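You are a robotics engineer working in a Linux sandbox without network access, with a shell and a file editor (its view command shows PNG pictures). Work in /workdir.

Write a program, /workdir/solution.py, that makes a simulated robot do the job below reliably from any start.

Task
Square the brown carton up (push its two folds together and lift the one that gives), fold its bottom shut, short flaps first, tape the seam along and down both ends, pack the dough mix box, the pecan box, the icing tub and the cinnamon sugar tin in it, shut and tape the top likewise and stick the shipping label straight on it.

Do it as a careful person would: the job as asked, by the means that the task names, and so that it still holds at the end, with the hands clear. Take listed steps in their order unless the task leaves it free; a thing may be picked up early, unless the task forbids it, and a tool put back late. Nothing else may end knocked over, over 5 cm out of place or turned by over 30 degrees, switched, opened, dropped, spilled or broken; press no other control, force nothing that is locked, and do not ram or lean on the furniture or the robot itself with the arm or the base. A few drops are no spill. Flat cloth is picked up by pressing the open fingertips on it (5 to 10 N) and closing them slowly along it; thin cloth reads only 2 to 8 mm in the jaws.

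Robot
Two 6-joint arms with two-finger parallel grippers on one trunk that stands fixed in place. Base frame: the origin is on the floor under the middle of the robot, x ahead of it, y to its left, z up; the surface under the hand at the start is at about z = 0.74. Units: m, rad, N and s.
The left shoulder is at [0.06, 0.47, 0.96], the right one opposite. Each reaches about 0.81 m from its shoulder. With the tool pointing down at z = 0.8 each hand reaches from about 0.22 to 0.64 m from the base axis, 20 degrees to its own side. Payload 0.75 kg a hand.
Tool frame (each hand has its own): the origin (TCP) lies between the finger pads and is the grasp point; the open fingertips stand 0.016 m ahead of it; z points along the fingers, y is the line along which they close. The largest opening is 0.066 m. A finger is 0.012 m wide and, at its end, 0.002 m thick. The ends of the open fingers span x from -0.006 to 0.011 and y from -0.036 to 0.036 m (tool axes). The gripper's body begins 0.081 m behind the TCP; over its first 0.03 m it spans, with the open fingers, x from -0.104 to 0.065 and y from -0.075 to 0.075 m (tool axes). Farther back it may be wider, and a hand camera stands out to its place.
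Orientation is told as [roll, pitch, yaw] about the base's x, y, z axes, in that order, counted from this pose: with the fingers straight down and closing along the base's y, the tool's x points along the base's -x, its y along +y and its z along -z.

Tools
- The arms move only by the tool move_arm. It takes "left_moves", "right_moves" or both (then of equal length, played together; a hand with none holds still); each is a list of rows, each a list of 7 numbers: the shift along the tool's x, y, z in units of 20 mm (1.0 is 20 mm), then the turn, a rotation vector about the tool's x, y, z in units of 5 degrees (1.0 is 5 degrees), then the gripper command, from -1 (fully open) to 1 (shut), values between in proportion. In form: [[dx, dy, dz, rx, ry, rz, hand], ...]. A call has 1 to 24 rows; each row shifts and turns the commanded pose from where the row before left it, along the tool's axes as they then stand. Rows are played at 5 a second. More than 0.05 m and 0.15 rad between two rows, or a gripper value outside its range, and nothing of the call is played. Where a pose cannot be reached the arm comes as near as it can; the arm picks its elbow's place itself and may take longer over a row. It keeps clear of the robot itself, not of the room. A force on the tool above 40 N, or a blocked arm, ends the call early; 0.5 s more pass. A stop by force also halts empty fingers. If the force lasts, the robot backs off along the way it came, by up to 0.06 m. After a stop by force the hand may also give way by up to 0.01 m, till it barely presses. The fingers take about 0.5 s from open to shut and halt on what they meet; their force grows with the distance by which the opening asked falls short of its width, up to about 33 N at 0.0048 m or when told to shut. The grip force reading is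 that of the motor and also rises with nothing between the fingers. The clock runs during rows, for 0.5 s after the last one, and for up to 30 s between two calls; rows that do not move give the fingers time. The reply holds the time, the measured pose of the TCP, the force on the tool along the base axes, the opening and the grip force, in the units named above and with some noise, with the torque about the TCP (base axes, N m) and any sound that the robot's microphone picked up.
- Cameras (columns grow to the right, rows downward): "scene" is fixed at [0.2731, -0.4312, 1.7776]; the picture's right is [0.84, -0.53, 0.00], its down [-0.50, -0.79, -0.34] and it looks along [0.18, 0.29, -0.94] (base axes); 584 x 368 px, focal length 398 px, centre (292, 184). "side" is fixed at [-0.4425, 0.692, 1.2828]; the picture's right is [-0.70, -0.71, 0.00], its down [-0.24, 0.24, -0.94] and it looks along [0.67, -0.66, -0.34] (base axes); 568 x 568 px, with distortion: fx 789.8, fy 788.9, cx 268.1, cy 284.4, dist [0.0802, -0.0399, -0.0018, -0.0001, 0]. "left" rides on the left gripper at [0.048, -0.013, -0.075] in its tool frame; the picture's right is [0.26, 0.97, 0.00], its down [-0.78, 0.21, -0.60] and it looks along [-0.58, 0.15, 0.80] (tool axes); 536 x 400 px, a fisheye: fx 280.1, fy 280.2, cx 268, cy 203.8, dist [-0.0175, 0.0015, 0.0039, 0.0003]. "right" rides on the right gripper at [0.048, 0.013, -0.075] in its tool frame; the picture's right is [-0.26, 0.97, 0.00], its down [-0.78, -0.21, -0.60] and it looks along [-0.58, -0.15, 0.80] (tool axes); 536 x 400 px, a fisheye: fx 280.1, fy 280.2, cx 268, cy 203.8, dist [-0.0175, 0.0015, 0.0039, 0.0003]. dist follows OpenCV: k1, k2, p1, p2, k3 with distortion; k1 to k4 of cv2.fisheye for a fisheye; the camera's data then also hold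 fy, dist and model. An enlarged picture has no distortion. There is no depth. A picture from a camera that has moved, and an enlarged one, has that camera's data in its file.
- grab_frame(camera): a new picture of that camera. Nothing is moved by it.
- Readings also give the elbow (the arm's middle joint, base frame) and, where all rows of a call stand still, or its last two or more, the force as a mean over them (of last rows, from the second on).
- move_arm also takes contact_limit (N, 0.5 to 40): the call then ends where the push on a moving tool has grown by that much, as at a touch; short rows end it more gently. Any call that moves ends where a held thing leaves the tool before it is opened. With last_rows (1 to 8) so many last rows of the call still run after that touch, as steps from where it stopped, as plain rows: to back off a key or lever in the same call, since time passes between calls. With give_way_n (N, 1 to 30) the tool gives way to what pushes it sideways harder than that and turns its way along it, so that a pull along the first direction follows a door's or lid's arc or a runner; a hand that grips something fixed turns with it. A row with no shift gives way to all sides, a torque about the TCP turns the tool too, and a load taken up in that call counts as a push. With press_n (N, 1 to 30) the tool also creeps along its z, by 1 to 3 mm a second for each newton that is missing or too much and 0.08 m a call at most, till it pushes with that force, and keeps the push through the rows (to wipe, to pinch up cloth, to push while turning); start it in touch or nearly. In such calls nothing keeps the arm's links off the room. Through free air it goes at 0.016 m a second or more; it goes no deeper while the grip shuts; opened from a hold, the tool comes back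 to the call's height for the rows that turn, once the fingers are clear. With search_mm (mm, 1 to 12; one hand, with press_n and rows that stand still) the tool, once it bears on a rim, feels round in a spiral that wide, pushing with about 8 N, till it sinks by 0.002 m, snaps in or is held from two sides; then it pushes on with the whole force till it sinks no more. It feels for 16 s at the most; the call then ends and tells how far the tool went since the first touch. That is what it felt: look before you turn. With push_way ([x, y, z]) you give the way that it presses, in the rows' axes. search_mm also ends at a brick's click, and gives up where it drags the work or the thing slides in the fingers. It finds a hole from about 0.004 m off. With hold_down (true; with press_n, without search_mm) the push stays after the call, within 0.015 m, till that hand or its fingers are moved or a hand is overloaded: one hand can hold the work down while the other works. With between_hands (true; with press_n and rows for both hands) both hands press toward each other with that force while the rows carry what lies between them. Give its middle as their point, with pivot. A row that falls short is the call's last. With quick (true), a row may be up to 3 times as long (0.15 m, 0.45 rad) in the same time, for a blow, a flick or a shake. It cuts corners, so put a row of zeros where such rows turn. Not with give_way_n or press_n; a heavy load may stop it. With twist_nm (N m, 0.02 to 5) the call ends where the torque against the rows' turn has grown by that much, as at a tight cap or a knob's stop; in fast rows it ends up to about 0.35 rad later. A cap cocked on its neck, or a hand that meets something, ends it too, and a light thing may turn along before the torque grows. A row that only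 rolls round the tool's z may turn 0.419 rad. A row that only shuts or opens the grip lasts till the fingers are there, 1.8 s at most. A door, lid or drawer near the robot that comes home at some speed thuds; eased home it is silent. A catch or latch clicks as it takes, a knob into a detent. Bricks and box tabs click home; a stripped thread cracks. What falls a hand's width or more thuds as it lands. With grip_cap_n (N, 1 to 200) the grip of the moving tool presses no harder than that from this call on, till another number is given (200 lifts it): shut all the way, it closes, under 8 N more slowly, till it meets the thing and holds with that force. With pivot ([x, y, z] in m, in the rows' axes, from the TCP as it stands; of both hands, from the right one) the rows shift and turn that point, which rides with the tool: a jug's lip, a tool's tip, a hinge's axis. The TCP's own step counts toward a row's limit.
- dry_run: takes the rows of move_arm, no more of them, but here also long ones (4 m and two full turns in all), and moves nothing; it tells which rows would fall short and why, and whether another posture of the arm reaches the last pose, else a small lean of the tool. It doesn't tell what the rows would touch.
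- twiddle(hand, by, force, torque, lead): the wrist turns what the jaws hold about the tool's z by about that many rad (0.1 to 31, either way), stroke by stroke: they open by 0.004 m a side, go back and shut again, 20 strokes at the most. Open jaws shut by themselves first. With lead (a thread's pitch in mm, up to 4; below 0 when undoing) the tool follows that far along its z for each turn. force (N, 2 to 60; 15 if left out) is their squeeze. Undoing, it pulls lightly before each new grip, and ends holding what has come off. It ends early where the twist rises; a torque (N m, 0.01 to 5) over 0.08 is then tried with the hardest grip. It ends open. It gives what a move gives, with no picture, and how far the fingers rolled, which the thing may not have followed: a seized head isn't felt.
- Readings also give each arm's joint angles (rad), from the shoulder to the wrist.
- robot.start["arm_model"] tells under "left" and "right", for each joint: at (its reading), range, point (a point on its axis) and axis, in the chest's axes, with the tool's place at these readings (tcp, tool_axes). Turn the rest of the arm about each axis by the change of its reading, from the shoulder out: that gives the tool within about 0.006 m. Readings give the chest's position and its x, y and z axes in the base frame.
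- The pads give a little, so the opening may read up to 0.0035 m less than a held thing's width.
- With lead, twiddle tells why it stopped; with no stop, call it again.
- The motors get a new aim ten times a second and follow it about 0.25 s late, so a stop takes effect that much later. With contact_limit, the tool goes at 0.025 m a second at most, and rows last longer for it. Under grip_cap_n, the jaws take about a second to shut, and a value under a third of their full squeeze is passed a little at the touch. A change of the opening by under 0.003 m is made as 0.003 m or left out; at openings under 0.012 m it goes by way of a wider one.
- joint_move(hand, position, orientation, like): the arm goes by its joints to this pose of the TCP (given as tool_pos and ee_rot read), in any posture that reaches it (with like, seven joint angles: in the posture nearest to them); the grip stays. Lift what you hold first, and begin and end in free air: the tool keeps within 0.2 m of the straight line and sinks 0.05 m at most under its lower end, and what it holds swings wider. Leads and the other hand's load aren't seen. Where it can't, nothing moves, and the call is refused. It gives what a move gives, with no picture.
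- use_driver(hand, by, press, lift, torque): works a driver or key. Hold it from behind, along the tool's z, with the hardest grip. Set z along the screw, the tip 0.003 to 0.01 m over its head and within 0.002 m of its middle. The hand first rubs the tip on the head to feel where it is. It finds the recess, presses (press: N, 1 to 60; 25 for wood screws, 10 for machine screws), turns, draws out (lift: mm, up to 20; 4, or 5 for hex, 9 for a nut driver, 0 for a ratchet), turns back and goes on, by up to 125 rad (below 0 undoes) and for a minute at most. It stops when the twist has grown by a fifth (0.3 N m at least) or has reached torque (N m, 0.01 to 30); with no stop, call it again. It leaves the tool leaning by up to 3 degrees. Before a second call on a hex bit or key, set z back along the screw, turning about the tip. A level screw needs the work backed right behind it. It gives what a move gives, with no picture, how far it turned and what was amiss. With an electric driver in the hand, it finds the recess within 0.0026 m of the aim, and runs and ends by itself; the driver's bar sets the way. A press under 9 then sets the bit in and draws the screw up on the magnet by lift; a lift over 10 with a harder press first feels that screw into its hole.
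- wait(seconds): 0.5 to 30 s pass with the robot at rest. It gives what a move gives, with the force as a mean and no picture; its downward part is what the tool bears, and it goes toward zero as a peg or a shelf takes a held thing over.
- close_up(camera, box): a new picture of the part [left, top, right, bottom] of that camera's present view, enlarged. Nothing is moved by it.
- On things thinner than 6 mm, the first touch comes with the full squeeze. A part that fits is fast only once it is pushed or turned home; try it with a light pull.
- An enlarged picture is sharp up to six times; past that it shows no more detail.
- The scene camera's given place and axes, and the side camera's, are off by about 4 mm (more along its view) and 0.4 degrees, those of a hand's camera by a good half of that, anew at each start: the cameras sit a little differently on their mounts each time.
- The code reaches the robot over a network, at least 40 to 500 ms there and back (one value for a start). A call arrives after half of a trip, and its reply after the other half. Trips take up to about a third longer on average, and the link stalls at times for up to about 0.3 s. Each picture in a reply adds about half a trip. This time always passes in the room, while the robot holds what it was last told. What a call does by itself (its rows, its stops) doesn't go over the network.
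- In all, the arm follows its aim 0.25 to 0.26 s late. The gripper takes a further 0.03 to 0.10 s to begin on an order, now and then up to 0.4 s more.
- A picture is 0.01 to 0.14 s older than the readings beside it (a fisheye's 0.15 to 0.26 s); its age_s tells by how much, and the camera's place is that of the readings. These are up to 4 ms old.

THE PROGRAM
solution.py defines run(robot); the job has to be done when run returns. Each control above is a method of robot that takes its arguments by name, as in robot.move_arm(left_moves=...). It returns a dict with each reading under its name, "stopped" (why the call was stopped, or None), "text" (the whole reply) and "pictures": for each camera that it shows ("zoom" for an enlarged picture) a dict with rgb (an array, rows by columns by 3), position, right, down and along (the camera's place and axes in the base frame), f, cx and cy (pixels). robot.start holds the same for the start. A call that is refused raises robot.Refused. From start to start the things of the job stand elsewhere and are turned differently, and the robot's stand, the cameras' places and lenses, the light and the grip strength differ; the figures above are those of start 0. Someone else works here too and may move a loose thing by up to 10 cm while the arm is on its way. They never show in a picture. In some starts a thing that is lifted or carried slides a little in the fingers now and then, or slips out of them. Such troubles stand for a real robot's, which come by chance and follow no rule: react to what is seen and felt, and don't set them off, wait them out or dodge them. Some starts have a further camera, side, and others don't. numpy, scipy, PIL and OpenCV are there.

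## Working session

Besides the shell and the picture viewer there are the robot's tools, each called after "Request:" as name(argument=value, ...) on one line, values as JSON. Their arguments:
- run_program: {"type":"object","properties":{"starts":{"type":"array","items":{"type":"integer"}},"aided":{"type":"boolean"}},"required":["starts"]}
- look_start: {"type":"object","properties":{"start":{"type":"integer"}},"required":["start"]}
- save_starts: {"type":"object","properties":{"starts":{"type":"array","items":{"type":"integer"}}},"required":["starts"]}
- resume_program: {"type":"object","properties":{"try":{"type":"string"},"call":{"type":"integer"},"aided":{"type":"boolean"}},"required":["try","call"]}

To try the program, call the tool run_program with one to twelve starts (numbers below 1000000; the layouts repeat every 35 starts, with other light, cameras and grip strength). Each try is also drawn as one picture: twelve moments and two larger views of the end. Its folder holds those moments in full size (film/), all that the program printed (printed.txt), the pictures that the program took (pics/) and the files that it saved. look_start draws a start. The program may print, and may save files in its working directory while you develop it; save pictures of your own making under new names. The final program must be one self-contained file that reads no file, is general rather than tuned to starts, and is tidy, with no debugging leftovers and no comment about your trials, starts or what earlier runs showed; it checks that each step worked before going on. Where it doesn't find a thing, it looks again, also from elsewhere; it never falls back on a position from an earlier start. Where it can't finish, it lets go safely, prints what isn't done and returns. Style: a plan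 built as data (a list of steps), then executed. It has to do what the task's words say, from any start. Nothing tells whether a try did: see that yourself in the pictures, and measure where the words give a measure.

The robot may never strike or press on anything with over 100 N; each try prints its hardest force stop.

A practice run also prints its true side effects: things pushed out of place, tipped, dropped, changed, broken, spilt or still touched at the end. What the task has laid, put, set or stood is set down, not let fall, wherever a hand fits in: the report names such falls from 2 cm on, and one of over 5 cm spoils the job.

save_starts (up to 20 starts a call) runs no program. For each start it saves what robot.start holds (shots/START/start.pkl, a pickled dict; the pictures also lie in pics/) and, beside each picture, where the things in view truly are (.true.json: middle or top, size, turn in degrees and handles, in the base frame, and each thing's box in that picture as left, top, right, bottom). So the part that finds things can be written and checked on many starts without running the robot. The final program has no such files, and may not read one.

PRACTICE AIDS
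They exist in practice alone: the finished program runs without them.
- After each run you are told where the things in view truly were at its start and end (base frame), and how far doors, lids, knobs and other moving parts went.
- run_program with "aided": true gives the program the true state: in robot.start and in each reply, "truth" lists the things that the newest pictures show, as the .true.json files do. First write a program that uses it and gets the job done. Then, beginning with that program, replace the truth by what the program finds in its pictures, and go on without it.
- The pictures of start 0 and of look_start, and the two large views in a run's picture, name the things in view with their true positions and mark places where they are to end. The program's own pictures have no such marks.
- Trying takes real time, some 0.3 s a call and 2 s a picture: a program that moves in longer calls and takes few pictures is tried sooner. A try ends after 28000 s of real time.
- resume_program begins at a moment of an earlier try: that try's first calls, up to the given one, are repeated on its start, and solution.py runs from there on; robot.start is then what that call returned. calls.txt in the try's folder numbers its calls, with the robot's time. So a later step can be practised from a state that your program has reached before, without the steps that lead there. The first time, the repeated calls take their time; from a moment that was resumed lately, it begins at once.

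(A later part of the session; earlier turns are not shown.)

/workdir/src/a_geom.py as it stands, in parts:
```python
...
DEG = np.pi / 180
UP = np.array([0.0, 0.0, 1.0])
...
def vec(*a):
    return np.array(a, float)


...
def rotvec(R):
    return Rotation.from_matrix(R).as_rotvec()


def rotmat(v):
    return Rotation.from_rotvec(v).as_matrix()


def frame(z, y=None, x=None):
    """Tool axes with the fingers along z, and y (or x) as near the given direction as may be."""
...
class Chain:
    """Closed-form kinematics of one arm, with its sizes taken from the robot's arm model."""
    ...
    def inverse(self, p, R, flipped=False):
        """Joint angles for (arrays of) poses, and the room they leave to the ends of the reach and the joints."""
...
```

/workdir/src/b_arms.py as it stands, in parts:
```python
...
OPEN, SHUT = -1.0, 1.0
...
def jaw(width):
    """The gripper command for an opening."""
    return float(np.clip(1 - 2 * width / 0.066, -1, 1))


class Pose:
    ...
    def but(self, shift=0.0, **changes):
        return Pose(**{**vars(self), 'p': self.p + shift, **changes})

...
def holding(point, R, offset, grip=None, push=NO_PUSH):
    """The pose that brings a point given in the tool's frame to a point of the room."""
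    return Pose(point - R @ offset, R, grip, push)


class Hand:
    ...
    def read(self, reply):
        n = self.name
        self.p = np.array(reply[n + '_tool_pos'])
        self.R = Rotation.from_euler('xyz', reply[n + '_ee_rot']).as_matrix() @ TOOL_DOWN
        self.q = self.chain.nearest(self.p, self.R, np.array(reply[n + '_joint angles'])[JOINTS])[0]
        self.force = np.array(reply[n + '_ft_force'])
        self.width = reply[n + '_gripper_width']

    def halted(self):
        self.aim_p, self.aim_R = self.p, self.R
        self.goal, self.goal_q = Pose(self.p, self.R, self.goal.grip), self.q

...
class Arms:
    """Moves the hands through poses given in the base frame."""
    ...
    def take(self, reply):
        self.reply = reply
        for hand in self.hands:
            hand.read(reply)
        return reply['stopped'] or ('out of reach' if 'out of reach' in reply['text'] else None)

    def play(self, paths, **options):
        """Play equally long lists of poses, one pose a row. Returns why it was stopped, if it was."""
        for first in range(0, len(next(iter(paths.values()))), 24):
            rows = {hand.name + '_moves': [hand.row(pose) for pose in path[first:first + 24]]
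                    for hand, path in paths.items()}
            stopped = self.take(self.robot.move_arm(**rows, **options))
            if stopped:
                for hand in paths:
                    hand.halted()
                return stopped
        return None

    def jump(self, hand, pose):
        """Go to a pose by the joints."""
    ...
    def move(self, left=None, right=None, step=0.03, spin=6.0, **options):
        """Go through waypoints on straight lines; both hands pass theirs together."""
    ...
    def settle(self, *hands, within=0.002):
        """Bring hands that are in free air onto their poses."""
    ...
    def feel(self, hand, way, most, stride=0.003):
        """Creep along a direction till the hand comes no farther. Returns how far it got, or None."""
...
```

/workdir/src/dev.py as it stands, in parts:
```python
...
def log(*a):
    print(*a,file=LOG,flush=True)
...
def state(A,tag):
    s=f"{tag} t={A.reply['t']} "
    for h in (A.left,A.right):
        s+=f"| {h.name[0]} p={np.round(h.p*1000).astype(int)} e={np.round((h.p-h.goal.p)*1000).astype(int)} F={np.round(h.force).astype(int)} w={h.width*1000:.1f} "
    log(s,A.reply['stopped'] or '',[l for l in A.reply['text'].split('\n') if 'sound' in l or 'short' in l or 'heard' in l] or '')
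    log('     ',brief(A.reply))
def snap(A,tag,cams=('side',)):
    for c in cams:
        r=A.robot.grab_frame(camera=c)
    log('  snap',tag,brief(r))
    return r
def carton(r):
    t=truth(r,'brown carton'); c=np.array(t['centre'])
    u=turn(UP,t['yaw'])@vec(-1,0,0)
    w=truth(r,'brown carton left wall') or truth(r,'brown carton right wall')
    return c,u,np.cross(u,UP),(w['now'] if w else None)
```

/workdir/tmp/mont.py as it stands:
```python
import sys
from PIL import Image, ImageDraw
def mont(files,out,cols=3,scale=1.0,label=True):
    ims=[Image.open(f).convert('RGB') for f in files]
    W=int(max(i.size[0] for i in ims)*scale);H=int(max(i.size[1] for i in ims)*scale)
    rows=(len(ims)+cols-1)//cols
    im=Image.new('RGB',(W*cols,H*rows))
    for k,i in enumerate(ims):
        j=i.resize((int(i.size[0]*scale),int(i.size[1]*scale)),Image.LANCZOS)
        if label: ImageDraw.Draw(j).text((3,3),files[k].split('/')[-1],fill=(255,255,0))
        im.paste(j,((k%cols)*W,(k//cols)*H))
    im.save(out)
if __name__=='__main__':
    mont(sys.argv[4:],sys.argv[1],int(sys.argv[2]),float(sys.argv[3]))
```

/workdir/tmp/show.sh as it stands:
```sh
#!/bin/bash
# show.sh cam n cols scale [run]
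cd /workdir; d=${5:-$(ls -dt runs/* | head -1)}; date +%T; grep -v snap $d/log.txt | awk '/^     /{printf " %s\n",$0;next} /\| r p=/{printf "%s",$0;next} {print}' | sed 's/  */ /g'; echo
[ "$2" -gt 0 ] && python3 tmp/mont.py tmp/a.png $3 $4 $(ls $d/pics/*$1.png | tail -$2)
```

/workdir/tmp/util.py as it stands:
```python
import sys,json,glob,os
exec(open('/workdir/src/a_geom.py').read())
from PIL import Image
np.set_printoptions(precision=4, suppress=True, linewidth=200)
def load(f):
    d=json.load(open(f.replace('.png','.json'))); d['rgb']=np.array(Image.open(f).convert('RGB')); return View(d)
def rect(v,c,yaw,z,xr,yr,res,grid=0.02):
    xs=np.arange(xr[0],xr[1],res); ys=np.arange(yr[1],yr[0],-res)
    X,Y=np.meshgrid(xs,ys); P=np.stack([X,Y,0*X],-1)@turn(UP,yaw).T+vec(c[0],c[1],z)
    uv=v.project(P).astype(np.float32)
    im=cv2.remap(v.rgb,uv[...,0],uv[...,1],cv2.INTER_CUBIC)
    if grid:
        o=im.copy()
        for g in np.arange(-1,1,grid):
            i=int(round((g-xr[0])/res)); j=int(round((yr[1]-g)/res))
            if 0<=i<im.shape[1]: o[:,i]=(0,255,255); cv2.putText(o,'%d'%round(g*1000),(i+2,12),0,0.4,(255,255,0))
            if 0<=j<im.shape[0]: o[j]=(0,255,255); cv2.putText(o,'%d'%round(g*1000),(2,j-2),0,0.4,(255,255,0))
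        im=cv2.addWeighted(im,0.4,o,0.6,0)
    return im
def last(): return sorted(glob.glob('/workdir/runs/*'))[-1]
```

```bash
cd /workdir; tmp/show.sh side 4 2 0.8
```

```text
13:52:41
near t=7.3 | l p=[389 101 780] e=[-1 -1 0] F=[ 2 -1 4] w=65.9 | r p=[ 377 -289 779] e=[1 1 1] F=[3 0 4] w=65.9 BOX[0.382, -0.01, 0.742] yaw-92.0 tilt0 lw=2
down t=15.9 | l p=[387 103 767] e=[-3 1 -1] F=[ 1 -1 -5] w=65.9 | r p=[ 373 -290 769] e=[-3 -1 -2] F=[ 1 2 -8] w=65.9 BOX[0.382, -0.01, 0.742] yaw-92.0 tilt0 lw=2
table -0.001103146298199409 0.0025278876765011393
 H0 [ 0.1327 0.0018 -0.001 ] [-0.2947 -0.0001 0.0108]
 H1 [ 0.1241 0.0036 -0.0011] [-0.2857 -0.0014 0.0119]
sq -0.002 0.01 t=20.9 | l p=[346 49 768] e=[-44 -38 2] F=[-3 4 2] w=65.9 | r p=[ 359 -241 781] e=[-18 33 2] F=[-4 -2 2] w=65.9 BOX[0.358, -0.05, 0.744] yaw-82.0 tilt1 lw=2
 H2 [ 0.0808 -0.0401 0.0001] [-0.2572 -0.017 0.012 ]
 lift t=22.6 | l p=[346 49 768] e=[-43 -38 2] F=[-4 4 2] w=65.9 | r p=[ 357 -237 810] e=[-20 34 2] F=[-2 -1 -8] w=65.9 BOX[0.358, -0.05, 0.744] yaw-82.0 tilt1 lw=2
 H3 [ 0.0805 -0.04 0.0001] [-0.2528 -0.0191 0.0411]
 rel t=25.6 | l p=[385 91 766] e=[-5 -6 1] F=[ 8 -9 -4] w=65.6 | r p=[ 378 -282 779] e=[1 2 0] F=[ 6 3 -6] w=65.9 BOX[0.358, -0.053, 0.744] yaw-82.0 tilt1 lw=2
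 H0 [ 0.1292 -0.0001 -0.0008] [-0.2945 -0.0001 0.0124]
 H1 [ 0.122 0.0009 -0.0009] [-0.289 -0.0009 0.0114]
sq -0.002 0.012 t=33.5 | l p=[349 45 766] e=[1 2 1] F=[-4 24 11] w=65.9 | r p=[ 398 -313 780] e=[-1 1 -1] F=[ -3 -23 7] w=66.2 BOX[0.354, -0.053, 0.742] yaw-80.0 tilt0 GUN[0.468, -0.492, 0.769] yaw-6.0 tilt0 lw=2
 H2 [ 0.122 0.0011 -0.0013] [-0.2889 -0.0006 0.011 ]
 lift t=35.2 | l p=[349 45 766] e=[1 2 1] F=[-4 24 10] w=66.2 | r p=[ 396 -310 808] e=[-2 1 -1] F=[ 4 -22 -3] w=66.2 BOX[0.353, -0.053, 0.742] yaw-80.0 tilt0 GUN[0.468, -0.492, 0.769] yaw-6.0 tilt0 lw=11.5
 H3 [ 0.122 0.0011 -0.0012] [-0.2855 -0.0017 0.0389]
g20 t=36.6 | l p=[352 39 766] e=[2 6 1] F=[-10 22 13] w=65.9 | r p=[ 397 -311 830] e=[-2 4 -1] F=[-1 -7 -6] w=65.9 BOX[0.356, -0.059, 0.743] yaw-80.0 tilt1 GUN[0.468, -0.492, 0.769] yaw-6.0 tilt0 lw=17.7
 H [ 0.1155 0.0028 -0.0011] [-0.2862 -0.001 0.0612]
g30 t=38.3 | l p=[353 30 770] e=[2 4 1] F=[ 4 2 -2] w=65.9 | r p=[ 400 -318 857] e=[ 1 -4 0] F=[ 0 -7 -7] w=65.9 BOX[0.36, -0.072, 0.75] yaw-80.0 tilt4 GUN[0.468, -0.492, 0.769] yaw-6.0 tilt0 lw=19.8
 H [ 0.1006 0.0031 -0.0013] [-0.2942 0.0008 0.0888]
g45 t=40.1 | l p=[355 10 773] e=[1 1 1] F=[0 3 7] w=65.9 | r p=[ 399 -318 892] e=[ 0 -4 -1] F=[ 0 -3 -7] w=65.9 BOX[0.367, -0.1, 0.745] yaw-81.0 tilt1 lw=39.9
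 H [ 0.0713 0.0014 -0.0012] [-0.2941 -0.0002 0.1236]
g60 t=42.0 | l p=[366 -18 774] e=[8 6 1] F=[-8 17 13] w=65.9 | r p=[ 401 -325 919] e=[ 2 -11 -1] F=[ 0 -8 -6] w=65.9 BOX[0.377, -0.13, 0.748] yaw-82.0 tilt3 lw=49.2
 H [ 0.0393 0.0093 -0.0014] [-0.3014 0.0004 0.1511]
```

View /workdir/tmp/a.png

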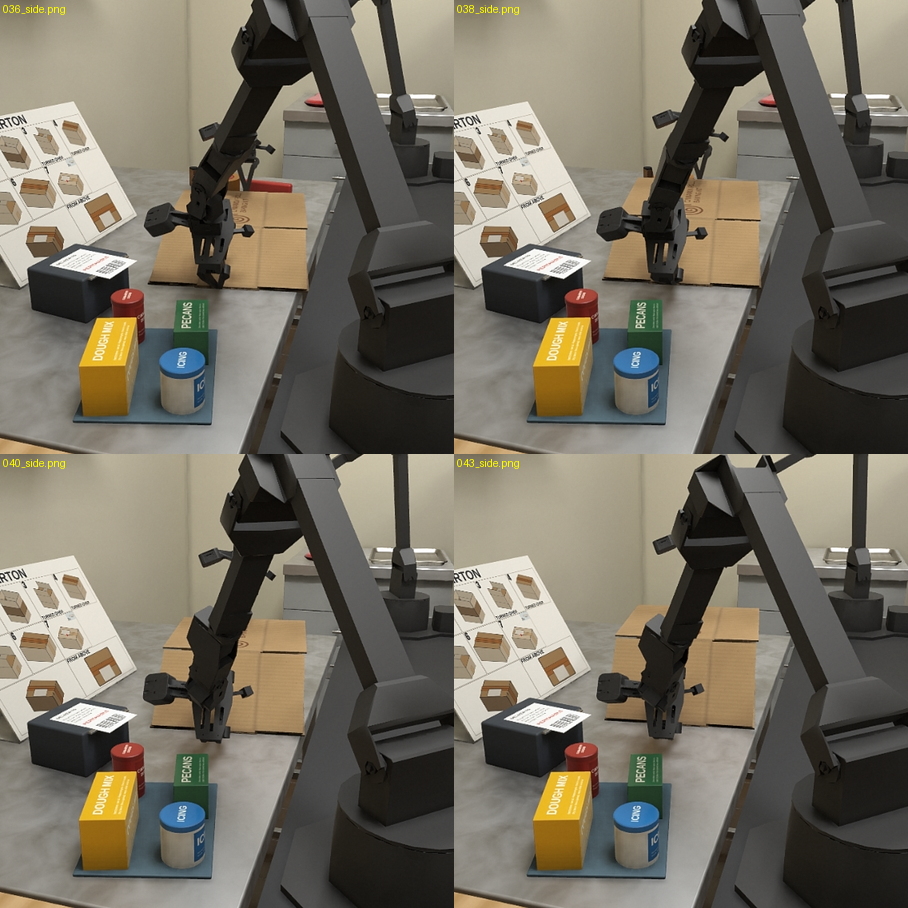

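```bash
cd /workdir; cat > src/exp10.py <<'EOF'
def square(A):
    L,R=A.left,A.right
    c,u,v,_=carton(A.robot.start); c[2]=0.74
    def P(a,b,w): return c+a*u+b*v+w*UP
    def lt(p,T,F=0,Fz=0,w=0.066):
        Rt=frame(-UP*np.cos(T*DEG)-u*np.sin(T*DEG),y=u)
        return holding(p,Rt,vec(0.004,w/2,0.016),jaw(w),-F*u+Fz*UP)
    def rt(p,T,F=0,Fz=0):
        Rt=frame(-UP*np.cos(T*DEG)+u*np.sin(T*DEG),y=u)
        return holding(p,Rt,vec(0.004,-0.033,0.016),OPEN,F*u+Fz*UP)
    def tip(h): return ((h.p+h.R@vec(0.004,h.width/2*(1 if h is L else -1),0.016))-c)@np.column_stack([u,v,UP])
    TL,TR,b=25,20,0.0
    A.jump(L,L.goal); A.jump(R,R.goal)
    A.move(left=lt(P(0.135,b,0.2),TL),right=rt(P(-0.305,b,0.2),TR))
    A.move(left=lt(P(0.135,b,0.012),TL),right=rt(P(-0.305,b,0.012),TR),step=0.015); A.settle(L,R); state(A,'near')
    A.feel(L,-UP,0.03); A.feel(R,-UP,0.03); state(A,'down')
    zl,zr=tip(L)[2],tip(R)[2]; log('table',zl,zr)
    for hl,hr in ((-0.001,0.007),(-0.001,0.009),(-0.001,0.005)):
        A.move(left=lt(P(0.13,b,zl+hl),TL),right=rt(P(-0.295,b,zr+hr),TR),step=0.005); A.settle(R,within=0.001)
        log('  H0',tip(L)-vec(0,0,zl),tip(R)-vec(0,0,zr))
        A.move(left=lt(P(0.12,b,zl+hl),TL,3),right=rt(P(-0.29,b,zr+hr),TR,3),step=0.003)
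        log('  H1',tip(L)-vec(0,0,zl),tip(R)-vec(0,0,zr))
        A.move(left=lt(P(0.12,b,zl+hl),TL,22),right=rt(P(-0.29,b,zr+hr),TR,22),step=0.003); state(A,'sq %g %g'%(hl,hr))
        log('  H2',tip(L)-vec(0,0,zl),tip(R)-vec(0,0,zr))
        def C(g): return P(-0.12-0.17*np.cos(g*DEG),b,zr+0.004+0.17*np.sin(g*DEG))
        A.move(left=lt(P(0.12,b,zl+hl),TL,22),right=rt(C(14),TR,22,2),step=0.005); state(A,' lift')
        log('  H3',tip(L)-vec(0,0,zl),tip(R)-vec(0,0,zr))
        g=carton(A.reply)[3]
        if g>6: break
        A.move(left=lt(P(0.12,b,zl+hl),TL,5),right=rt(C(2),TR,5),step=0.005)
        A.move(left=lt(P(0.13,b,zl+hl),TL,0),right=rt(P(-0.30,b,zr+hr),TR,0),step=0.005); state(A,' rel')
        c,u,v,_=carton(A.reply); c[2]=0.74
    A.move(left=[lt(P(0.12,b,zl+hl),TL+5,12,0,w) for w in np.linspace(0.066,0,12)],right=rt(C(14),TR,12,1)); state(A,'shut')
    for g,F in ((20,8),(30,6),(45,4),(60,3),(75,2),(88,2)):
        s=0.13*(1-np.cos(g*DEG))
        A.move(left=lt(P(0.12-s,b,zl+0.002),max(TL+5,g-35),F,0,0),right=rt(C(g)-s*u,TR,F,0.5),step=0.006); state(A,'g%d'%g)
        log('  H',tip(L)-vec(0,0,zl),tip(R)-vec(0,0,zr))
    snap(A,'')
    c,u,v,g0=carton(A.reply); c[2]=0.74
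    def top(g,press,back=0):
        s=0.17-0.022/np.sin(g*DEG)
        return rt(P(-0.124-s*np.cos(g*DEG)-back,0,0.004+s*np.sin(g*DEG)-press),TR)
    A.move(right=top(g0,0.006),step=0.004); state(A,'press'); snap(A,'')
    A.move(left=[lt(P(0.16,0,0.05),40,w=0),lt(P(0.27,0,0.28),30,w=0)]); state(A,'left off'); snap(A,'')
    for g in (100,110,120,130,140):
        A.move(right=top(g,0.008),step=0.006); state(A,'o%d'%g); snap(A,'')
    for g in (130,120,110,100,90,80,70):
        A.move(right=top(g,0.004 if g>100 else -0.005),step=0.008); state(A,'b%d'%g)
    A.move(right=top(70,-0.08),step=0.008); state(A,'up'); snap(A,'')
    A.take(A.robot.wait(seconds=10)); state(A,'waited')
def run(robot):
    A=Arms(robot); square(A)
EOF
cat src/a_geom.py src/b_arms.py src/dev.py src/exp10.py > solution.py
```

```text
(no output)
```

Request:
run_program(starts=[24], aided=true)

```text
start 24: the program ran to its end; ended at 91 s after 56 calls; force stops 2, the hardest at 40 N; side effects: none; picture: runs/025_start24/film.png
truly, at the start (base frame, m): brown carton middle [0.382, -0.01, 0.742], turned -92.0 degrees; dough mix box middle [0.395, 0.377, 0.779], turned -72.0 degrees; brown carton inside top [0.332, -0.008, 0.828], turned -92.0 degrees; pecan box middle [0.33, 0.262, 0.771], turned -72.0 degrees; icing tub middle [0.302, 0.378, 0.774], turned -75.0 degrees; cinnamon sugar tin middle [0.424, 0.265, 0.78], turned -75.0 degrees; shipping label middle [0.524, 0.175, 0.815], turned -99.0 degrees; brown carton left wall middle [0.383, 0.026, 0.749], turned to 2.0 degrees (shut 90.0, open 0.0); brown carton left bottom flap middle [0.288, 0.029, 0.749], turned to 0.0 degrees (shut 90.0, open 0.0); brown carton front bottom flap middle [0.283, -0.006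, 0.742], turned to 0.0 degrees (shut 90.0, open 0.0); packing board middle [0.361, 0.323, 0.742], turned -75.0 degrees; brown carton back wall middle [0.375, -0.179, 0.752], turned to 178.0 degrees (shut 90.0, open 0.0); brown carton back bottom flap middle [0.277, -0.176, 0.752], turned to 0.0 degrees (shut 90.0, open 0.0); brown carton left top flap middle [0.478, 0.022, 0.749], turned to 0.0 degrees (shut 90.0, open 0.0); brown carton front top flap middle [0.481, -0.013, 0.742], turned to 0.0 degrees (shut 90.0, open 0.0); brown carton back top flap middle [0.474, -0.183, 0.752], turned to 0.0 degrees (shut 90.0, open 0.0)
truly, at the end (base frame, m): brown carton middle [0.414, -0.052, 0.742], turned -96.0 degrees; dough mix box middle [0.395, 0.377, 0.779], turned -72.0 degrees; brown carton inside top [0.365, -0.047, 0.829], turned -96.0 degrees; pecan box middle [0.33, 0.262, 0.771], turned -72.0 degrees; icing tub middle [0.302, 0.378, 0.774], turned -75.0 degrees; cinnamon sugar tin middle [0.424, 0.265, 0.78], turned -75.0 degrees; shipping label middle [0.525, 0.177, 0.815], turned -99.0 degrees; brown carton back wall middle [0.396, -0.221, 0.752], turned to 178.0 degrees (shut 90.0, open 0.0); brown carton back top flap middle [0.494, -0.232, 0.751], turned to 0.4 degrees (shut 90.0, open 0.0); brown carton back bottom flap middle [0.298, -0.211, 0.751], turned to 0.4 degrees (shut 90.0, open 0.0); label feeder middle [0.55, 0.173, 0.777], turned -99.0 degrees; brown carton left wall middle [0.418, -0.017, 0.749], turned to 2.0 degrees (shut 90.0, open 0.0); brown carton front top flap middle [0.512, -0.063, 0.742], turned to 0.0 degrees (shut 90.0, open 0.0); brown carton front bottom flap middle [0.316, -0.042, 0.742], turned to 0.0 degrees (shut 90.0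, open 0.0); brown carton left top flap middle [0.512, -0.027, 0.748], turned to 0.3 degrees (shut 90.0, open 0.0); brown carton left bottom flap middle [0.323, -0.007, 0.748], turned to 0.3 degrees (shut 90.0, open 0.0)
truly, parts that move: brown carton left wall turns from 90 (shut) to 0 (open) degrees: 2 at the start, 2 to 14.4 on the way, 2 at the end; brown carton left bottom flap turns from 90 (shut) to 0 (open) degrees: 0 at the start, 0 to 0.3 on the way, 0.3 at the end; brown carton front bottom flap turns from 90 (shut) to 0 (open) degrees: 0 at the start, 0 to 0.1 on the way, 0 at the end; brown carton back wall turns from 90 (shut) to 0 (open) degrees: 178 at the start, 165.7 to 178 on the way, 178 at the end; brown carton back bottom flap turns from 90 (shut) to 0 (open) degrees: 0 at the start, 0 to 0.4 on the way, 0.4 at the end; brown carton left top flap turns from 90 (shut) to 0 (open) degrees: 0 at the start, 0 to 0.3 on the way, 0.3 at the end; brown carton front top flap turns from 90 (shut) to 0 (open) degrees: 0 at the start, 0 to 0 on the way, 0 at the end; brown carton back top flap turns from 90 (shut) to 0 (open) degrees: 0 at the start, 0 to 0.4 on the way, 0.4 at the end
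```

```bash
cd /workdir; tmp/show.sh side 9 3 0.55 | sed 's/GUN[^ ]* [^ ]* [^ ]* yaw[^ ]* tilt[0-9]*//'
```

```text
13:56:17
near t=7.3 | l p=[388 101 780] e=[-1 -1 -1] F=[ 2 -1 3] w=65.9 | r p=[ 377 -288 779] e=[1 1 1] F=[3 0 4] w=65.9 BOX[0.382, -0.01, 0.742] yaw-92.0 tilt0 lw=2
down t=15.8 | l p=[387 103 767] e=[-3 1 -1] F=[ 1 -1 -5] w=65.9 | r p=[ 373 -290 768] e=[-3 -1 -2] F=[ 0 1 -7] w=65.9 BOX[0.382, -0.01, 0.742] yaw-92.0 tilt0 lw=2
table -0.001135697193876739 0.002310689733208582
 H0 [ 0.1324 0.0009 -0.0007] [-0.2947 0.0006 0.0081]
 H1 [ 0.1201 -0.0019 -0.001 ] [-0.2908 0.0013 0.008 ]
sq -0.001 0.007 t=22.5 | l p=[386 87 766] e=[-3 0 -1] F=[-5 26 8] w=66.2 | r p=[ 378 -275 776] e=[ 1 -1 1] F=[ 1 -22 10] w=66.2 BOX[0.382, -0.01, 0.742] yaw-92.0 tilt0 lw=2
 H2 [ 0.1205 -0.0025 -0.0016] [-0.2909 0.0017 0.0079]
 lift t=24.7 | l p=[386 87 766] e=[-3 0 -1] F=[-3 27 9] w=66.2 | r p=[ 371 -270 810] e=[-6 -1 -3] F=[ -1 -21 -5] w=66.2 BOX[0.38, -0.01, 0.742] yaw-93.0 tilt0 lw=13.5
 H3 [ 0.1205 -0.0026 -0.0016] [-0.2862 -0.0059 0.0419]
shut t=28.1 | l p=[386 109 756] e=[-4 -9 5] F=[ 0 10 13] w=9.5 | r p=[ 376 -273 813] e=[-1 -3 -1] F=[ -2 -14 -5] w=66.2 BOX[0.382, -0.014, 0.742] yaw-93.0 tilt0 lw=14.4
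g20 t=29.2 | l p=[387 110 756] e=[-3 0 1] F=[-12 17 11] w=7.0 | r p=[ 374 -274 827] e=[-3 -2 -3] F=[-1 -8 -8] w=65.9 BOX[0.382, -0.013, 0.757] yaw-93.0 tilt7 lw=2
 H [ 0.1151 -0.0032 0.0011] [-0.2897 -0.0029 0.0591]
g30 t=30.9 | l p=[394 105 756] e=[4 5 1] F=[-10 20 11] w=7.0 | r p=[ 376 -274 855] e=[-1 -5 -3] F=[ -2 -10 -8] w=65.9 BOX[0.387, -0.017, 0.765] yaw-93.0 tilt11 lw=2
 H [0.1106 0.0036 0.0014] [-0.2897 -0.0006 0.0867]
g45 t=32.7 | l p=[403 95 756] e=[14 16 2] F=[-10 22 12] w=6.7 | r p=[ 380 -275 891] e=[ 3 -12 -2] F=[ -2 -11 -6] w=65.9 BOX[0.395, -0.025, 0.775] yaw-94.0 tilt16 lw=2
 H [0.1009 0.0137 0.0019] [-0.2904 0.0029 0.1226]
g60 t=34.4 | l p=[419 79 759] e=[31 26 4] F=[-10 26 18] w=0.0 | r p=[ 387 -276 918] e=[ 9 -22 -2] F=[ -1 -16 -4] w=65.9 BOX[0.406, -0.034, 0.783] yaw-95.0 tilt20 lw=2.1
 H [0.0822 0.0303 0.0064] [-0.292 0.009 0.1499]
g75 t=35.8 | l p=[428 67 760] e=[0 0 0] F=[ 5 -4 -2] w=0.0 | r p=[ 393 -280 934] e=[0 0 0] F=[3 0 4] w=65.9 stopped in row 5 (left hand): the force on the tool passed its limit at 40 N (the readings are from after the stop); the commanded pose is now the measured one BOX[0.415, -0.047, 0.772] yaw-96.0 tilt14 lw=2
 H [0.0693 0.0397 0.0082] [-0.2961 0.0154 0.166 ]
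g88 t=39.2 | l p=[384 -7 758] e=[-2 -4 7] F=[-7 7 6] w=0.0 | r p=[ 375 -234 945] e=[-4 2 3] F=[-8 -6 -1] w=65.9 BOX[0.414, -0.052, 0.742] yaw-96.0 tilt0 lw=2
 H [-0.0097 -0.0018 0.0093] [-0.2491 -0.0033 0.1767]
press t=53.6 | l p=[400 4 756] e=[14 7 6] F=[ 3 -3 0] w=0.0 | r p=[418 -21 865] e=[0 0 0] F=[8 9 1] w=65.9 stopped in row 15 (right hand): the force on the tool passed its limit at 40 N (the readings are from after the stop) (hand on the other arm); the commanded pose is now the measured one BOX[0.414, -0.052, 0.742] yaw-96.0 tilt0 lw=2
left off t=57.1 | l p=[ 453 239 1041] e=[ 6 15 7] F=[ 1 -1 -5] w=0.0 | r p=[418 -21 865] e=[0 0 0] F=[3 5 0] w=65.9 BOX[0.414, -0.052, 0.742] yaw-96.0 tilt0 lw=2
o100 t=61.5 | l p=[ 454 239 1043] e=[ 7 15 9] F=[ 2 -1 -4] w=0.0 | r p=[ 408 -121 919] e=[-2 4 11] F=[12 10 -1] w=65.9 BOX[0.414, -0.052, 0.742] yaw-96.0 tilt0 lw=2
o110 t=63.2 | l p=[ 454 239 1044] e=[ 7 15 10] F=[ 1 0 -5] w=0.0 | r p=[ 412 -100 911] e=[-1 0 11] F=[-10 -8 -1] w=65.9 BOX[0.414, -0.052, 0.742] yaw-96.0 tilt0 lw=2
o120 t=64.8 | l p=[ 454 239 1044] e=[ 7 15 10] F=[ 3 -1 -3] w=0.0 | r p=[415 -77 899] e=[ 0 1 11] F=[ -9 -10 0] w=65.9 BOX[0.414, -0.052, 0.742] yaw-96.0 tilt0 lw=2
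o130 t=66.5 | l p=[ 454 239 1045] e=[ 7 15 11] F=[ 2 0 -3] w=0.0 | r p=[418 -59 882] e=[ 1 1 11] F=[ -9 -10 1] w=65.9 BOX[0.414, -0.052, 0.742] yaw-96.0 tilt0 lw=2
o140 t=68.2 | l p=[ 454 239 1045] e=[ 7 15 11] F=[ 2 -1 -3] w=0.0 | r p=[420 -46 862] e=[ 2 1 12] F=[-10 -10 2] w=65.9 BOX[0.414, -0.052, 0.742] yaw-96.0 tilt0 lw=2
b130 t=69.6 | l p=[ 454 239 1045] e=[ 7 15 12] F=[ 3 -1 -3] w=0.0 | r p=[419 -59 886] e=[ 1 1 11] F=[11 12 -3] w=65.9 BOX[0.414, -0.052, 0.742] yaw-96.0 tilt0 lw=2
b120 t=71.0 | l p=[ 454 239 1046] e=[ 7 15 12] F=[ 4 -2 -2] w=0.0 | r p=[414 -77 902] e=[-1 1 11] F=[11 12 -3] w=65.9 BOX[0.414, -0.052, 0.742] yaw-96.0 tilt0 lw=2
b110 t=72.4 | l p=[ 454 239 1046] e=[ 7 15 12] F=[ 3 -1 -2] w=0.0 | r p=[413 -99 915] e=[ 0 1 11] F=[12 10 -3] w=65.9 BOX[0.414, -0.052, 0.742] yaw-96.0 tilt0 lw=2
b100 t=73.7 | l p=[ 454 239 1046] e=[ 7 15 12] F=[ 3 -1 -1] w=0.0 | r p=[ 410 -123 931] e=[ 0 2 11] F=[11 9 -2] w=65.9 BOX[0.414, -0.052, 0.742] yaw-96.0 tilt0 lw=2
b90 t=75.1 | l p=[ 454 239 1046] e=[ 7 15 12] F=[ 3 -2 -2] w=0.0 | r p=[ 408 -148 935] e=[ 1 2 11] F=[12 8 -1] w=65.9 BOX[0.414, -0.052, 0.742] yaw-96.0 tilt0 lw=2
b80 t=76.5 | l p=[ 454 239 1046] e=[ 7 15 13] F=[ 3 0 -1] w=0.0 | r p=[ 406 -174 931] e=[ 1 2 10] F=[13 8 0] w=65.9 BOX[0.414, -0.052, 0.742] yaw-96.0 tilt0 lw=2
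b70 t=77.8 | l p=[ 454 239 1047] e=[ 7 15 13] F=[ 3 -1 -2] w=0.0 | r p=[ 402 -199 923] e=[ 0 1 10] F=[11 7 -1] w=65.9 BOX[0.414, -0.052, 0.742] yaw-96.0 tilt0 lw=2
up t=80.4 | l p=[ 454 239 1047] e=[ 7 15 13] F=[ 3 -1 -1] w=0.0 | r p=[ 400 -202 997] e=[-3 -2 9] F=[ 0 0 -7] w=65.9 BOX[0.414, -0.052, 0.742] yaw-96.0 tilt0 lw=2
waited t=91.0 | l p=[ 454 239 1048] e=[ 7 15 14] F=[ 2 -1 -1] w=0.0 | r p=[ 401 -202 1000] e=[-2 -1 12] F=[ 2 2 -4] w=65.9 BOX[0.414, -0.052, 0.742] yaw-96.0 tilt0 lw=2
```

```bash
cd /workdir; python3 - <<'EOF'
s=open('src/b_arms.py').read()
s=s.replace("""                for hand in paths:
                    hand.halted()""","""                for hand in self.hands:
                    hand.halted()""")
open('src/b_arms.py','w').write(s)
s=open('src/exp10.py').read()
s=s.replace("TL+5,12,0,w) for w in np.linspace(0.066,0,12)],right=rt(C(14),TR,12,1))","TL+10,18,0,w) for w in np.linspace(0.066,0,12)],right=rt(C(14),TR,18,1))")
s=s.replace("((20,8),(30,6),(45,4),(60,3),(75,2),(88,2))","((20,18),(30,14),(45,9),(60,5),(75,3),(88,2))").replace("max(TL+5,g-35)","max(TL+10,g-35)")
s=s.replace("    def top(g","    if g0<60: return\n    def top(g")
open('src/exp10.py','w').write(s)
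s=open('src/dev.py').read()
s=s.replace("GUN=1","GUN=0")
open('src/dev.py','w').write(s)
EOF
cat src/a_geom.py src/b_arms.py src/dev.py src/exp10.py > solution.py
```

```text
(no output)
```

Request:
run_program(starts=[24], aided=true)

```text
start 24: the program ran to its end; ended at 72 s after 52 calls; force stops 1, the hardest at 40 N; side effects: none; picture: runs/026_start24/film.png
truly, at the start (base frame, m): brown carton middle [0.382, -0.01, 0.742], turned -92.0 degrees; dough mix box middle [0.395, 0.377, 0.779], turned -72.0 degrees; brown carton inside top [0.332, -0.008, 0.828], turned -92.0 degrees; pecan box middle [0.33, 0.262, 0.771], turned -72.0 degrees; icing tub middle [0.302, 0.378, 0.774], turned -75.0 degrees; cinnamon sugar tin middle [0.424, 0.265, 0.78], turned -75.0 degrees; shipping label middle [0.524, 0.175, 0.815], turned -99.0 degrees; brown carton left wall middle [0.383, 0.026, 0.749], turned to 2.0 degrees (shut 90.0, open 0.0); brown carton left bottom flap middle [0.288, 0.029, 0.749], turned to 0.0 degrees (shut 90.0, open 0.0); brown carton front bottom flap middle [0.283, -0.006, 0.742], turned to 0.0 degrees (shut 90.0, open 0.0); packing board middle [0.361, 0.323, 0.742], turned -75.0 degrees; brown carton back wall middle [0.375, -0.179, 0.752], turned to 178.0 degrees (shut 90.0, open 0.0); brown carton back bottom flap middle [0.277, -0.176, 0.752], turned to 0.0 degrees (shut 90.0, open 0.0); brown carton left top flap middle [0.478, 0.022, 0.749], turned to 0.0 degrees (shut 90.0, open 0.0); brown carton front top flap middle [0.481, -0.013, 0.742], turned to 0.0 degrees (shut 90.0, open 0.0); brown carton back top flap middle [0.474, -0.183, 0.752], turned to 0.0 degrees (shut 90.0, open 0.0)
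truly, at the end (base frame, m): brown carton middle [0.38, -0.181, 0.742], turned -93.0 degrees; dough mix box middle [0.395, 0.377, 0.779], turned -72.0 degrees; pecan box middle [0.33, 0.262, 0.771], turned -72.0 degrees; icing tub middle [0.302, 0.378, 0.774], turned -75.0 degrees; cinnamon sugar tin middle [0.424, 0.265, 0.78], turned -75.0 degrees; shipping label middle [0.524, 0.175, 0.815], turned -99.0 degrees; brown carton back wall middle [0.379, -0.191, 0.915], turned to 93.5 degrees (shut 90.0, open 0.0); brown carton back top flap middle [0.478, -0.196, 0.915], turned to 0.0 degrees (shut 90.0, open 0.0); brown carton back bottom flap middle [0.281, -0.186, 0.915], turned to 0.0 degrees (shut 90.0, open 0.0); brown carton right wall middle [0.374, -0.308, 0.828], turned to 86.5 degrees (shut 90.0, open 0.0); brown carton right top flap middle [0.469, -0.312, 0.828], turned to -0.0 degrees (shut 90.0, open 0.0); brown carton right bottom flap middle [0.279, -0.303, 0.828], turned to -0.0 degrees (shut 90.0, open 0.0); brown carton left wall middle [0.385, -0.064, 0.829], turned to 86.5 degrees (shut 90.0, open 0.0); brown carton front top flap middle [0.479, -0.185, 0.742], turned to 0.3 degrees (shut 90.0, open 0.0); brown carton front bottom flap middle [0.281, -0.176, 0.742], turned to 0.1 degrees (shut 90.0, open 0.0); brown carton left top flap middle [0.48, -0.069, 0.829], turned to -0.0 degrees (shut 90.0, open 0.0)
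truly, parts that move: brown carton left wall turns from 90 (shut) to 0 (open) degrees: 2 at the start, 2 to 135 on the way, 86.5 at the end; brown carton left bottom flap turns from 90 (shut) to 0 (open) degrees: 0 at the start, 0 to 0 on the way, 0 at the end; brown carton front bottom flap turns from 90 (shut) to 0 (open) degrees: 0 at the start, 0 to 0.1 on the way, 0.1 at the end; brown carton back wall turns from 90 (shut) to 0 (open) degrees: 178 at the start, 45 to 178 on the way, 93.5 at the end; brown carton back bottom flap turns from 90 (shut) to 0 (open) degrees: 0 at the start, 0 to 0 on the way, 0 at the end; brown carton left top flap turns from 90 (shut) to 0 (open) degrees: 0 at the start, 0 to 0 on the way, -0 at the end; brown carton front top flap turns from 90 (shut) to 0 (open) degrees: 0 at the start, 0 to 0.3 on the way, 0.3 at the end; brown carton back top flap turns from 90 (shut) to 0 (open) degrees: 0 at the start, 0 to 0 on the way, 0 at the end
```

```bash
cd /workdir; tmp/show.sh side 9 3 0.55 | tail -n +8
```

```text
 H2 [ 0.1222 -0. -0.0016] [-0.2892 0.0012 0.0081]
 lift t=23.0 | l p=[389 89 766] e=[ 0 2 -1] F=[ 2 22 8] w=66.2 | r p=[ 371 -268 812] e=[-6 1 -2] F=[ -2 -20 -6] w=66.2 BOX[0.381, -0.008, 0.742] yaw-93.0 tilt0 lw=13.9
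 H3 [ 0.1224 -0. -0.0016] [-0.2841 -0.0056 0.043 ]
shut t=26.3 | l p=[386 112 755] e=[-4 -7 4] F=[ 5 16 14] w=8.6 | r p=[ 374 -271 813] e=[-3 -2 -1] F=[ -3 -19 -4] w=66.2 BOX[0.38, -0.012, 0.742] yaw-92.0 tilt0 lw=14.4
g20 t=27.4 | l p=[388 110 756] e=[-3 -1 1] F=[-7 24 11] w=8.1 | r p=[ 373 -269 828] e=[-4 3 -3] F=[ 0 -14 -7] w=65.9 BOX[0.381, -0.015, 0.742] yaw-93.0 tilt0 lw=19.6
 H [ 0.1142 -0.0025 0.001 ] [-0.2849 -0.0044 0.0593]
g30 t=29.0 | l p=[392 103 756] e=[2 1 2] F=[-7 22 15] w=0.0 | r p=[ 374 -266 858] e=[-3 3 0] F=[ -2 -12 -4] w=65.9 BOX[0.384, -0.025, 0.742] yaw-93.0 tilt0 lw=30.7
 H [0.1041 0.002 0.0041] [-0.2815 -0.0029 0.0889]
g45 t=30.8 | l p=[393 81 757] e=[4 0 3] F=[-4 16 10] w=0.0 | r p=[ 375 -259 895] e=[-2 4 2] F=[-1 -7 -5] w=65.9 BOX[0.385, -0.047, 0.742] yaw-93.0 tilt0 lw=46.6
 H [0.0824 0.0042 0.005 ] [-0.2744 -0.0018 0.1259]
g60 t=32.4 | l p=[392 54 757] e=[3 0 3] F=[-8 12 8] w=0.0 | r p=[ 375 -252 921] e=[-3 3 1] F=[-1 -4 -7] w=65.9 BOX[0.383, -0.076, 0.742] yaw-93.0 tilt0 lw=61.8
 H [0.0546 0.0034 0.005 ] [-0.2674 -0.0025 0.1522]
g75 t=34.1 | l p=[387 24 752] e=[ 0 1 -2] F=[-8 10 5] w=0.0 | r p=[ 378 -245 937] e=[0 0 0] F=[-2 -2 -6] w=65.9 BOX[0.382, -0.109, 0.742] yaw-93.0 tilt0 lw=76.1
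 H [ 0.0243 -0.0006 0.0004] [-0.2607 0. 0.1681]
g88 t=35.7 | l p=[388 -3 752] e=[2 0 1] F=[-10 12 12] w=0.0 | r p=[ 378 -237 943] e=[-1 -1 0] F=[-9 -7 -2] w=65.9 BOX[0.383, -0.136, 0.745] yaw-94.0 tilt1 lw=89.2
 H [-0.0054 0.0022 0.0032] [-0.2529 -0.0005 0.1739]
press t=38.0 | l p=[389 -3 752] e=[ 3 -1 1] F=[-8 10 11] w=0.0 | r p=[ 382 -216 942] e=[ 2 21 29] F=[-3 4 38] w=63.7 BOX[0.383, -0.137, 0.745] yaw-94.0 tilt2 lw=98.2 rw=98.2
left off t=41.0 | l p=[ 408 137 1031] e=[ 1 -4 -3] F=[ 1 -1 -5] w=0.0 | r p=[ 382 -215 942] e=[ 2 21 29] F=[-3 4 38] w=63.5 BOX[0.384, -0.137, 0.742] yaw-94.0 tilt0 lw=97.1 rw=97.1
o100 t=42.7 | l p=[ 408 137 1032] e=[ 1 -4 -1] F=[ 1 -2 -5] w=0.0 | r p=[ 384 -188 936] e=[ 2 20 29] F=[-11 0 26] w=63.7 BOX[0.384, -0.137, 0.742] yaw-94.0 tilt0 lw=106.6 rw=106.6
o110 t=44.4 | l p=[ 408 137 1033] e=[ 2 -4 -1] F=[ 2 -2 -5] w=0.0 | r p=[ 388 -174 908] e=[ 4 10 8] F=[2 2 4] w=65.6 BOX[0.384, -0.179, 0.742] yaw-93.0 tilt0 lw=127.2 rw=127.2
o120 t=46.0 | l p=[ 408 137 1034] e=[ 2 -4 0] F=[ 2 0 -6] w=0.0 | r p=[ 388 -165 893] e=[ 3 -3 5] F=[-9 -9 9] w=65.9 BOX[0.382, -0.187, 0.742] yaw-93.0 tilt0 lw=135 rw=135
o130 t=47.7 | l p=[ 408 137 1035] e=[ 2 -4 1] F=[ 2 -2 -4] w=0.0 | r p=[ 398 -146 893] e=[12 -2 23] F=[-12 -16 28] w=65.9 BOX[0.392, -0.167, 0.742] yaw-95.0 tilt0 lw=135
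o140 t=49.0 | l p=[ 408 138 1035] e=[0 0 0] F=[-3 2 -2] w=0.0 | r p=[ 402 -137 894] e=[0 0 0] F=[ 3 5 -1] w=65.6 stopped in row 4 (right hand): the force on the tool passed its limit at 40 N (the readings are from after the stop); the commanded pose is now the measured one BOX[0.397, -0.158, 0.742] yaw-95.0 tilt0 lw=135
b130 t=50.5 | l p=[ 409 138 1035] e=[0 0 0] F=[-4 2 -1] w=0.0 | r p=[ 398 -141 893] e=[11 3 19] F=[11 8 11] w=65.1 BOX[0.392, -0.161, 0.742] yaw-94.0 tilt0 lw=135
b120 t=51.9 | l p=[ 409 138 1035] e=[0 0 0] F=[-3 2 -2] w=0.0 | r p=[ 388 -161 902] e=[ 3 2 10] F=[ 9 8 -2] w=65.9 BOX[0.383, -0.173, 0.742] yaw-93.0 tilt0 lw=130.6
b110 t=53.3 | l p=[ 409 137 1035] e=[ 0 -1 0] F=[ 6 -4 3] w=0.0 | r p=[ 384 -183 913] e=[0 2 9] F=[10 9 -2] w=65.9 BOX[0.38, -0.18, 0.742] yaw-93.0 tilt0 lw=124.3
b100 t=54.6 | l p=[ 408 137 1035] e=[ 0 -1 0] F=[ 4 -3 4] w=0.0 | r p=[ 384 -209 929] e=[2 0 9] F=[10 7 -1] w=65.9 BOX[0.38, -0.181, 0.742] yaw-93.0 tilt0 lw=113.6
b90 t=56.0 | l p=[ 408 137 1035] e=[ 0 -1 0] F=[ 6 -3 2] w=0.0 | r p=[ 382 -231 937] e=[ 2 3 14] F=[8 6 4] w=65.6 BOX[0.38, -0.181, 0.742] yaw-93.0 tilt0 lw=105.7
b80 t=57.4 | l p=[ 408 137 1034] e=[ 0 -1 0] F=[ 4 -2 2] w=0.0 | r p=[ 381 -254 942] e=[ 2 6 21] F=[ 6 5 14] w=65.1 BOX[0.38, -0.181, 0.742] yaw-93.0 tilt0 lw=97.8
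b70 t=58.7 | l p=[ 408 137 1034] e=[ 0 -1 0] F=[ 4 -2 2] w=0.0 | r p=[ 380 -273 943] e=[ 4 12 30] F=[ 1 4 30] w=64.5 BOX[0.38, -0.181, 0.742] yaw-93.0 tilt0 lw=91.6
up t=61.3 | l p=[ 408 137 1034] e=[ 0 -1 0] F=[ 3 -2 2] w=0.0 | r p=[ 377 -287 994] e=[ 0 -2 6] F=[ 1 0 -7] w=65.9 BOX[0.38, -0.181, 0.742] yaw-93.0 tilt0 lw=86.5
waited t=72.0 | l p=[ 408 137 1034] e=[-1 0 -1] F=[ 1 -2 1] w=0.0 | r p=[ 378 -287 997] e=[ 1 -2 9] F=[ 2 1 -3] w=65.9 BOX[0.38, -0.181, 0.742] yaw-93.0 tilt0 lw=86.5 rw=86.5
```

```bash
cd /workdir
tail -3 runs/026_start24/calls.txt | cut -c1-200
cat > tmp/t1.py <<'EOF'
exec(open('tmp/util.py').read()); import pickle
st=pickle.load(open('shots/24/start.pkl','rb'))
ch={n:Chain(st['arm_model'][n],np.array(st['chest position'])) for n in ('left','right')}
print(ch['left'].low,ch['left'].high)
u=vec(0,1,0); v=vec(1,0,0)
for n,s in (('left',1),('right',-1)):
  for beta in (30,45):
    for m in (1,-1):
      for fl in (False,):
        o=[]
        for th in (0,30,60,90,120):
            d=-v*np.cos(th*DEG)+UP*np.sin(th*DEG)
            z=-s*u*np.cos(beta*DEG)-d*np.sin(beta*DEG); R=frame(z,x=-m*d)
            p=vec(0.40,-0.12,0.74+0.12+0.06*np.sin(th*DEG*1.5))+s*u*0.124-R@vec(0.004,0,0.016)
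            q,room=ch[n].inverse(p,R,fl); o.append('%s %.2f'%(np.round(q[3:]/DEG).astype(int),room))
        print(n,beta,m,' | '.join(o))
EOF
python3 tmp/t1.py
```

```text
50 61.3 s move_arm
51 61.4 s grab_frame
52 72.0 s wait
[-3.0543 -1.8151  0.0349 -3.0543 -1.8326 -3.0543] [3.0543 1.2217 3.1067 3.0543 2.1991 3.0543]
left 30 1 [170  68  94] 0.08 | [158  40 130] 0.29 | [ 113   29 -163] 0.21 | [  84   42 -113] 0.71 | [ 79  60 -87] 0.47
left 30 -1 [169  68 -86] 0.11 | [157  41 -49] 0.32 | [114  29  16] 0.81 | [85 42 65] 0.70 | [80 60 92] 0.47
left 45 1 [-164   68   84] 0.19 | [-165   29  102] 0.18 | [  65   11 -111] 0.86 | [ 52  41 -81] 0.72 | [ 58  66 -67] 0.43
left 45 -1 [-165   68  -96] 0.17 | [-167   30  -77] 0.14 | [70 12 62] 0.86 | [53 41 97] 0.72 | [ 59  66 112] 0.44
right 30 1 [130  90  90] 0.56 | [119  63 137] 0.61 | [  91   55 -169] 0.10 | [  73   64 -131] 0.76 | [  66   77 -106] 0.68
right 30 -1 [129  89 -89] 0.56 | [118  64 -43] 0.63 | [91 56  9] 0.78 | [73 64 47] 0.93 | [66 76 73] 0.67
right 45 1 [157  96  88] 0.31 | [143  48 128] 0.51 | [  83   36 -154] 0.37 | [  56   56 -113] 1.04 | [ 51  76 -93] 0.71
right 45 -1 [155  95 -92] 0.34 | [141  49 -52] 0.52 | [83 37 24] 0.76 | [57 56 66] 1.03 | [51 76 86] 0.71
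```

```bash
cd /workdir; cat > src/exp12.py <<'EOF'
def run(robot):
    A=Arms(robot); L,R=A.left,A.right
    A.jump(L,L.goal); A.jump(R,R.goal)
    r=snap(A,'',('scene','side'))
    c,u,v,g=carton(r); c[2]=0.74+0.087; c=c-u*0.085*np.cos(g*DEG)
    K=np.column_stack([u,v,UP])
    beta=30
    def sq(s,c,K,gap,F,th=45,v0=0.0,w0=0.015):
        u,v,w=K.T
        d=-v*np.cos(th*DEG)+w*np.sin(th*DEG)
        Rt=frame(-s*u*np.cos(beta*DEG)-d*np.sin(beta*DEG),x=d)
        return holding(c+s*u*(0.125+gap)+v*v0+w*w0,Rt,vec(0.004,0,0.016),OPEN,-s*u*F)
    def both(*a,**k): return dict(left=sq(1,*a,**k),right=sq(-1,*a,**k))
    A.move(right=R.goal.but(vec(0,-0.08,0.06)))
    A.jump(L,sq(1,c,K,0.04,0).but(0.12*UP)); A.jump(R,sq(-1,c,K,0.04,0).but(0.12*UP))
    A.move(**both(c,K,0.02,0)); A.settle(L,R); state(A,'beside'); snap(A,'')
    A.move(**both(c,K,0.0,0),step=0.005); A.move(**both(c,K,0.0,9)); state(A,'squeezed'); snap(A,'')
    c1=vec(0.41,-0.12,0.74+0.141); K1=np.column_stack([vec(0,1,0),-UP,vec(1,0,0)])
    Ls,Rs=[],[]
    for k in np.linspace(0,1,19):
        Kk=K@rotmat(rotvec(K.T@K1)*k); ck=c+(c1-c)*k
        ck[2]=0.74+0.141*abs(Kk[2,1])+0.089*abs(Kk[2,2])+0.02
        b=both(ck,Kk,0,9); Ls.append(b['left']); Rs.append(b['right'])
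    for i in (0,7,13):
        j={0:7,7:13,13:19}[i]
        A.move(left=Ls[i:j],right=Rs[i:j],step=0.012); state(A,'tip%d'%j); snap(A,'')
    A.move(**both(c1-0.003*UP,K1,0,9),step=0.005); state(A,'down'); snap(A,'')
    A.move(**both(c1-0.003*UP,K1,0.025,0),step=0.008); state(A,'released'); snap(A,'')
    A.move(left=L.goal.but(vec(0,0.05,0.2)),right=R.goal.but(vec(0,-0.05,0.2))); snap(A,'',('side','scene'))
    log(A.robot.grab_frame(camera='side')['truth'])
EOF
cat src/a_geom.py src/b_arms.py src/dev.py src/exp12.py > solution.py; sed -i 's/| grep -v snap/| cat/; s/grep -v snap \$d/cat $d/' tmp/show.sh
```

```text
(no output)
```

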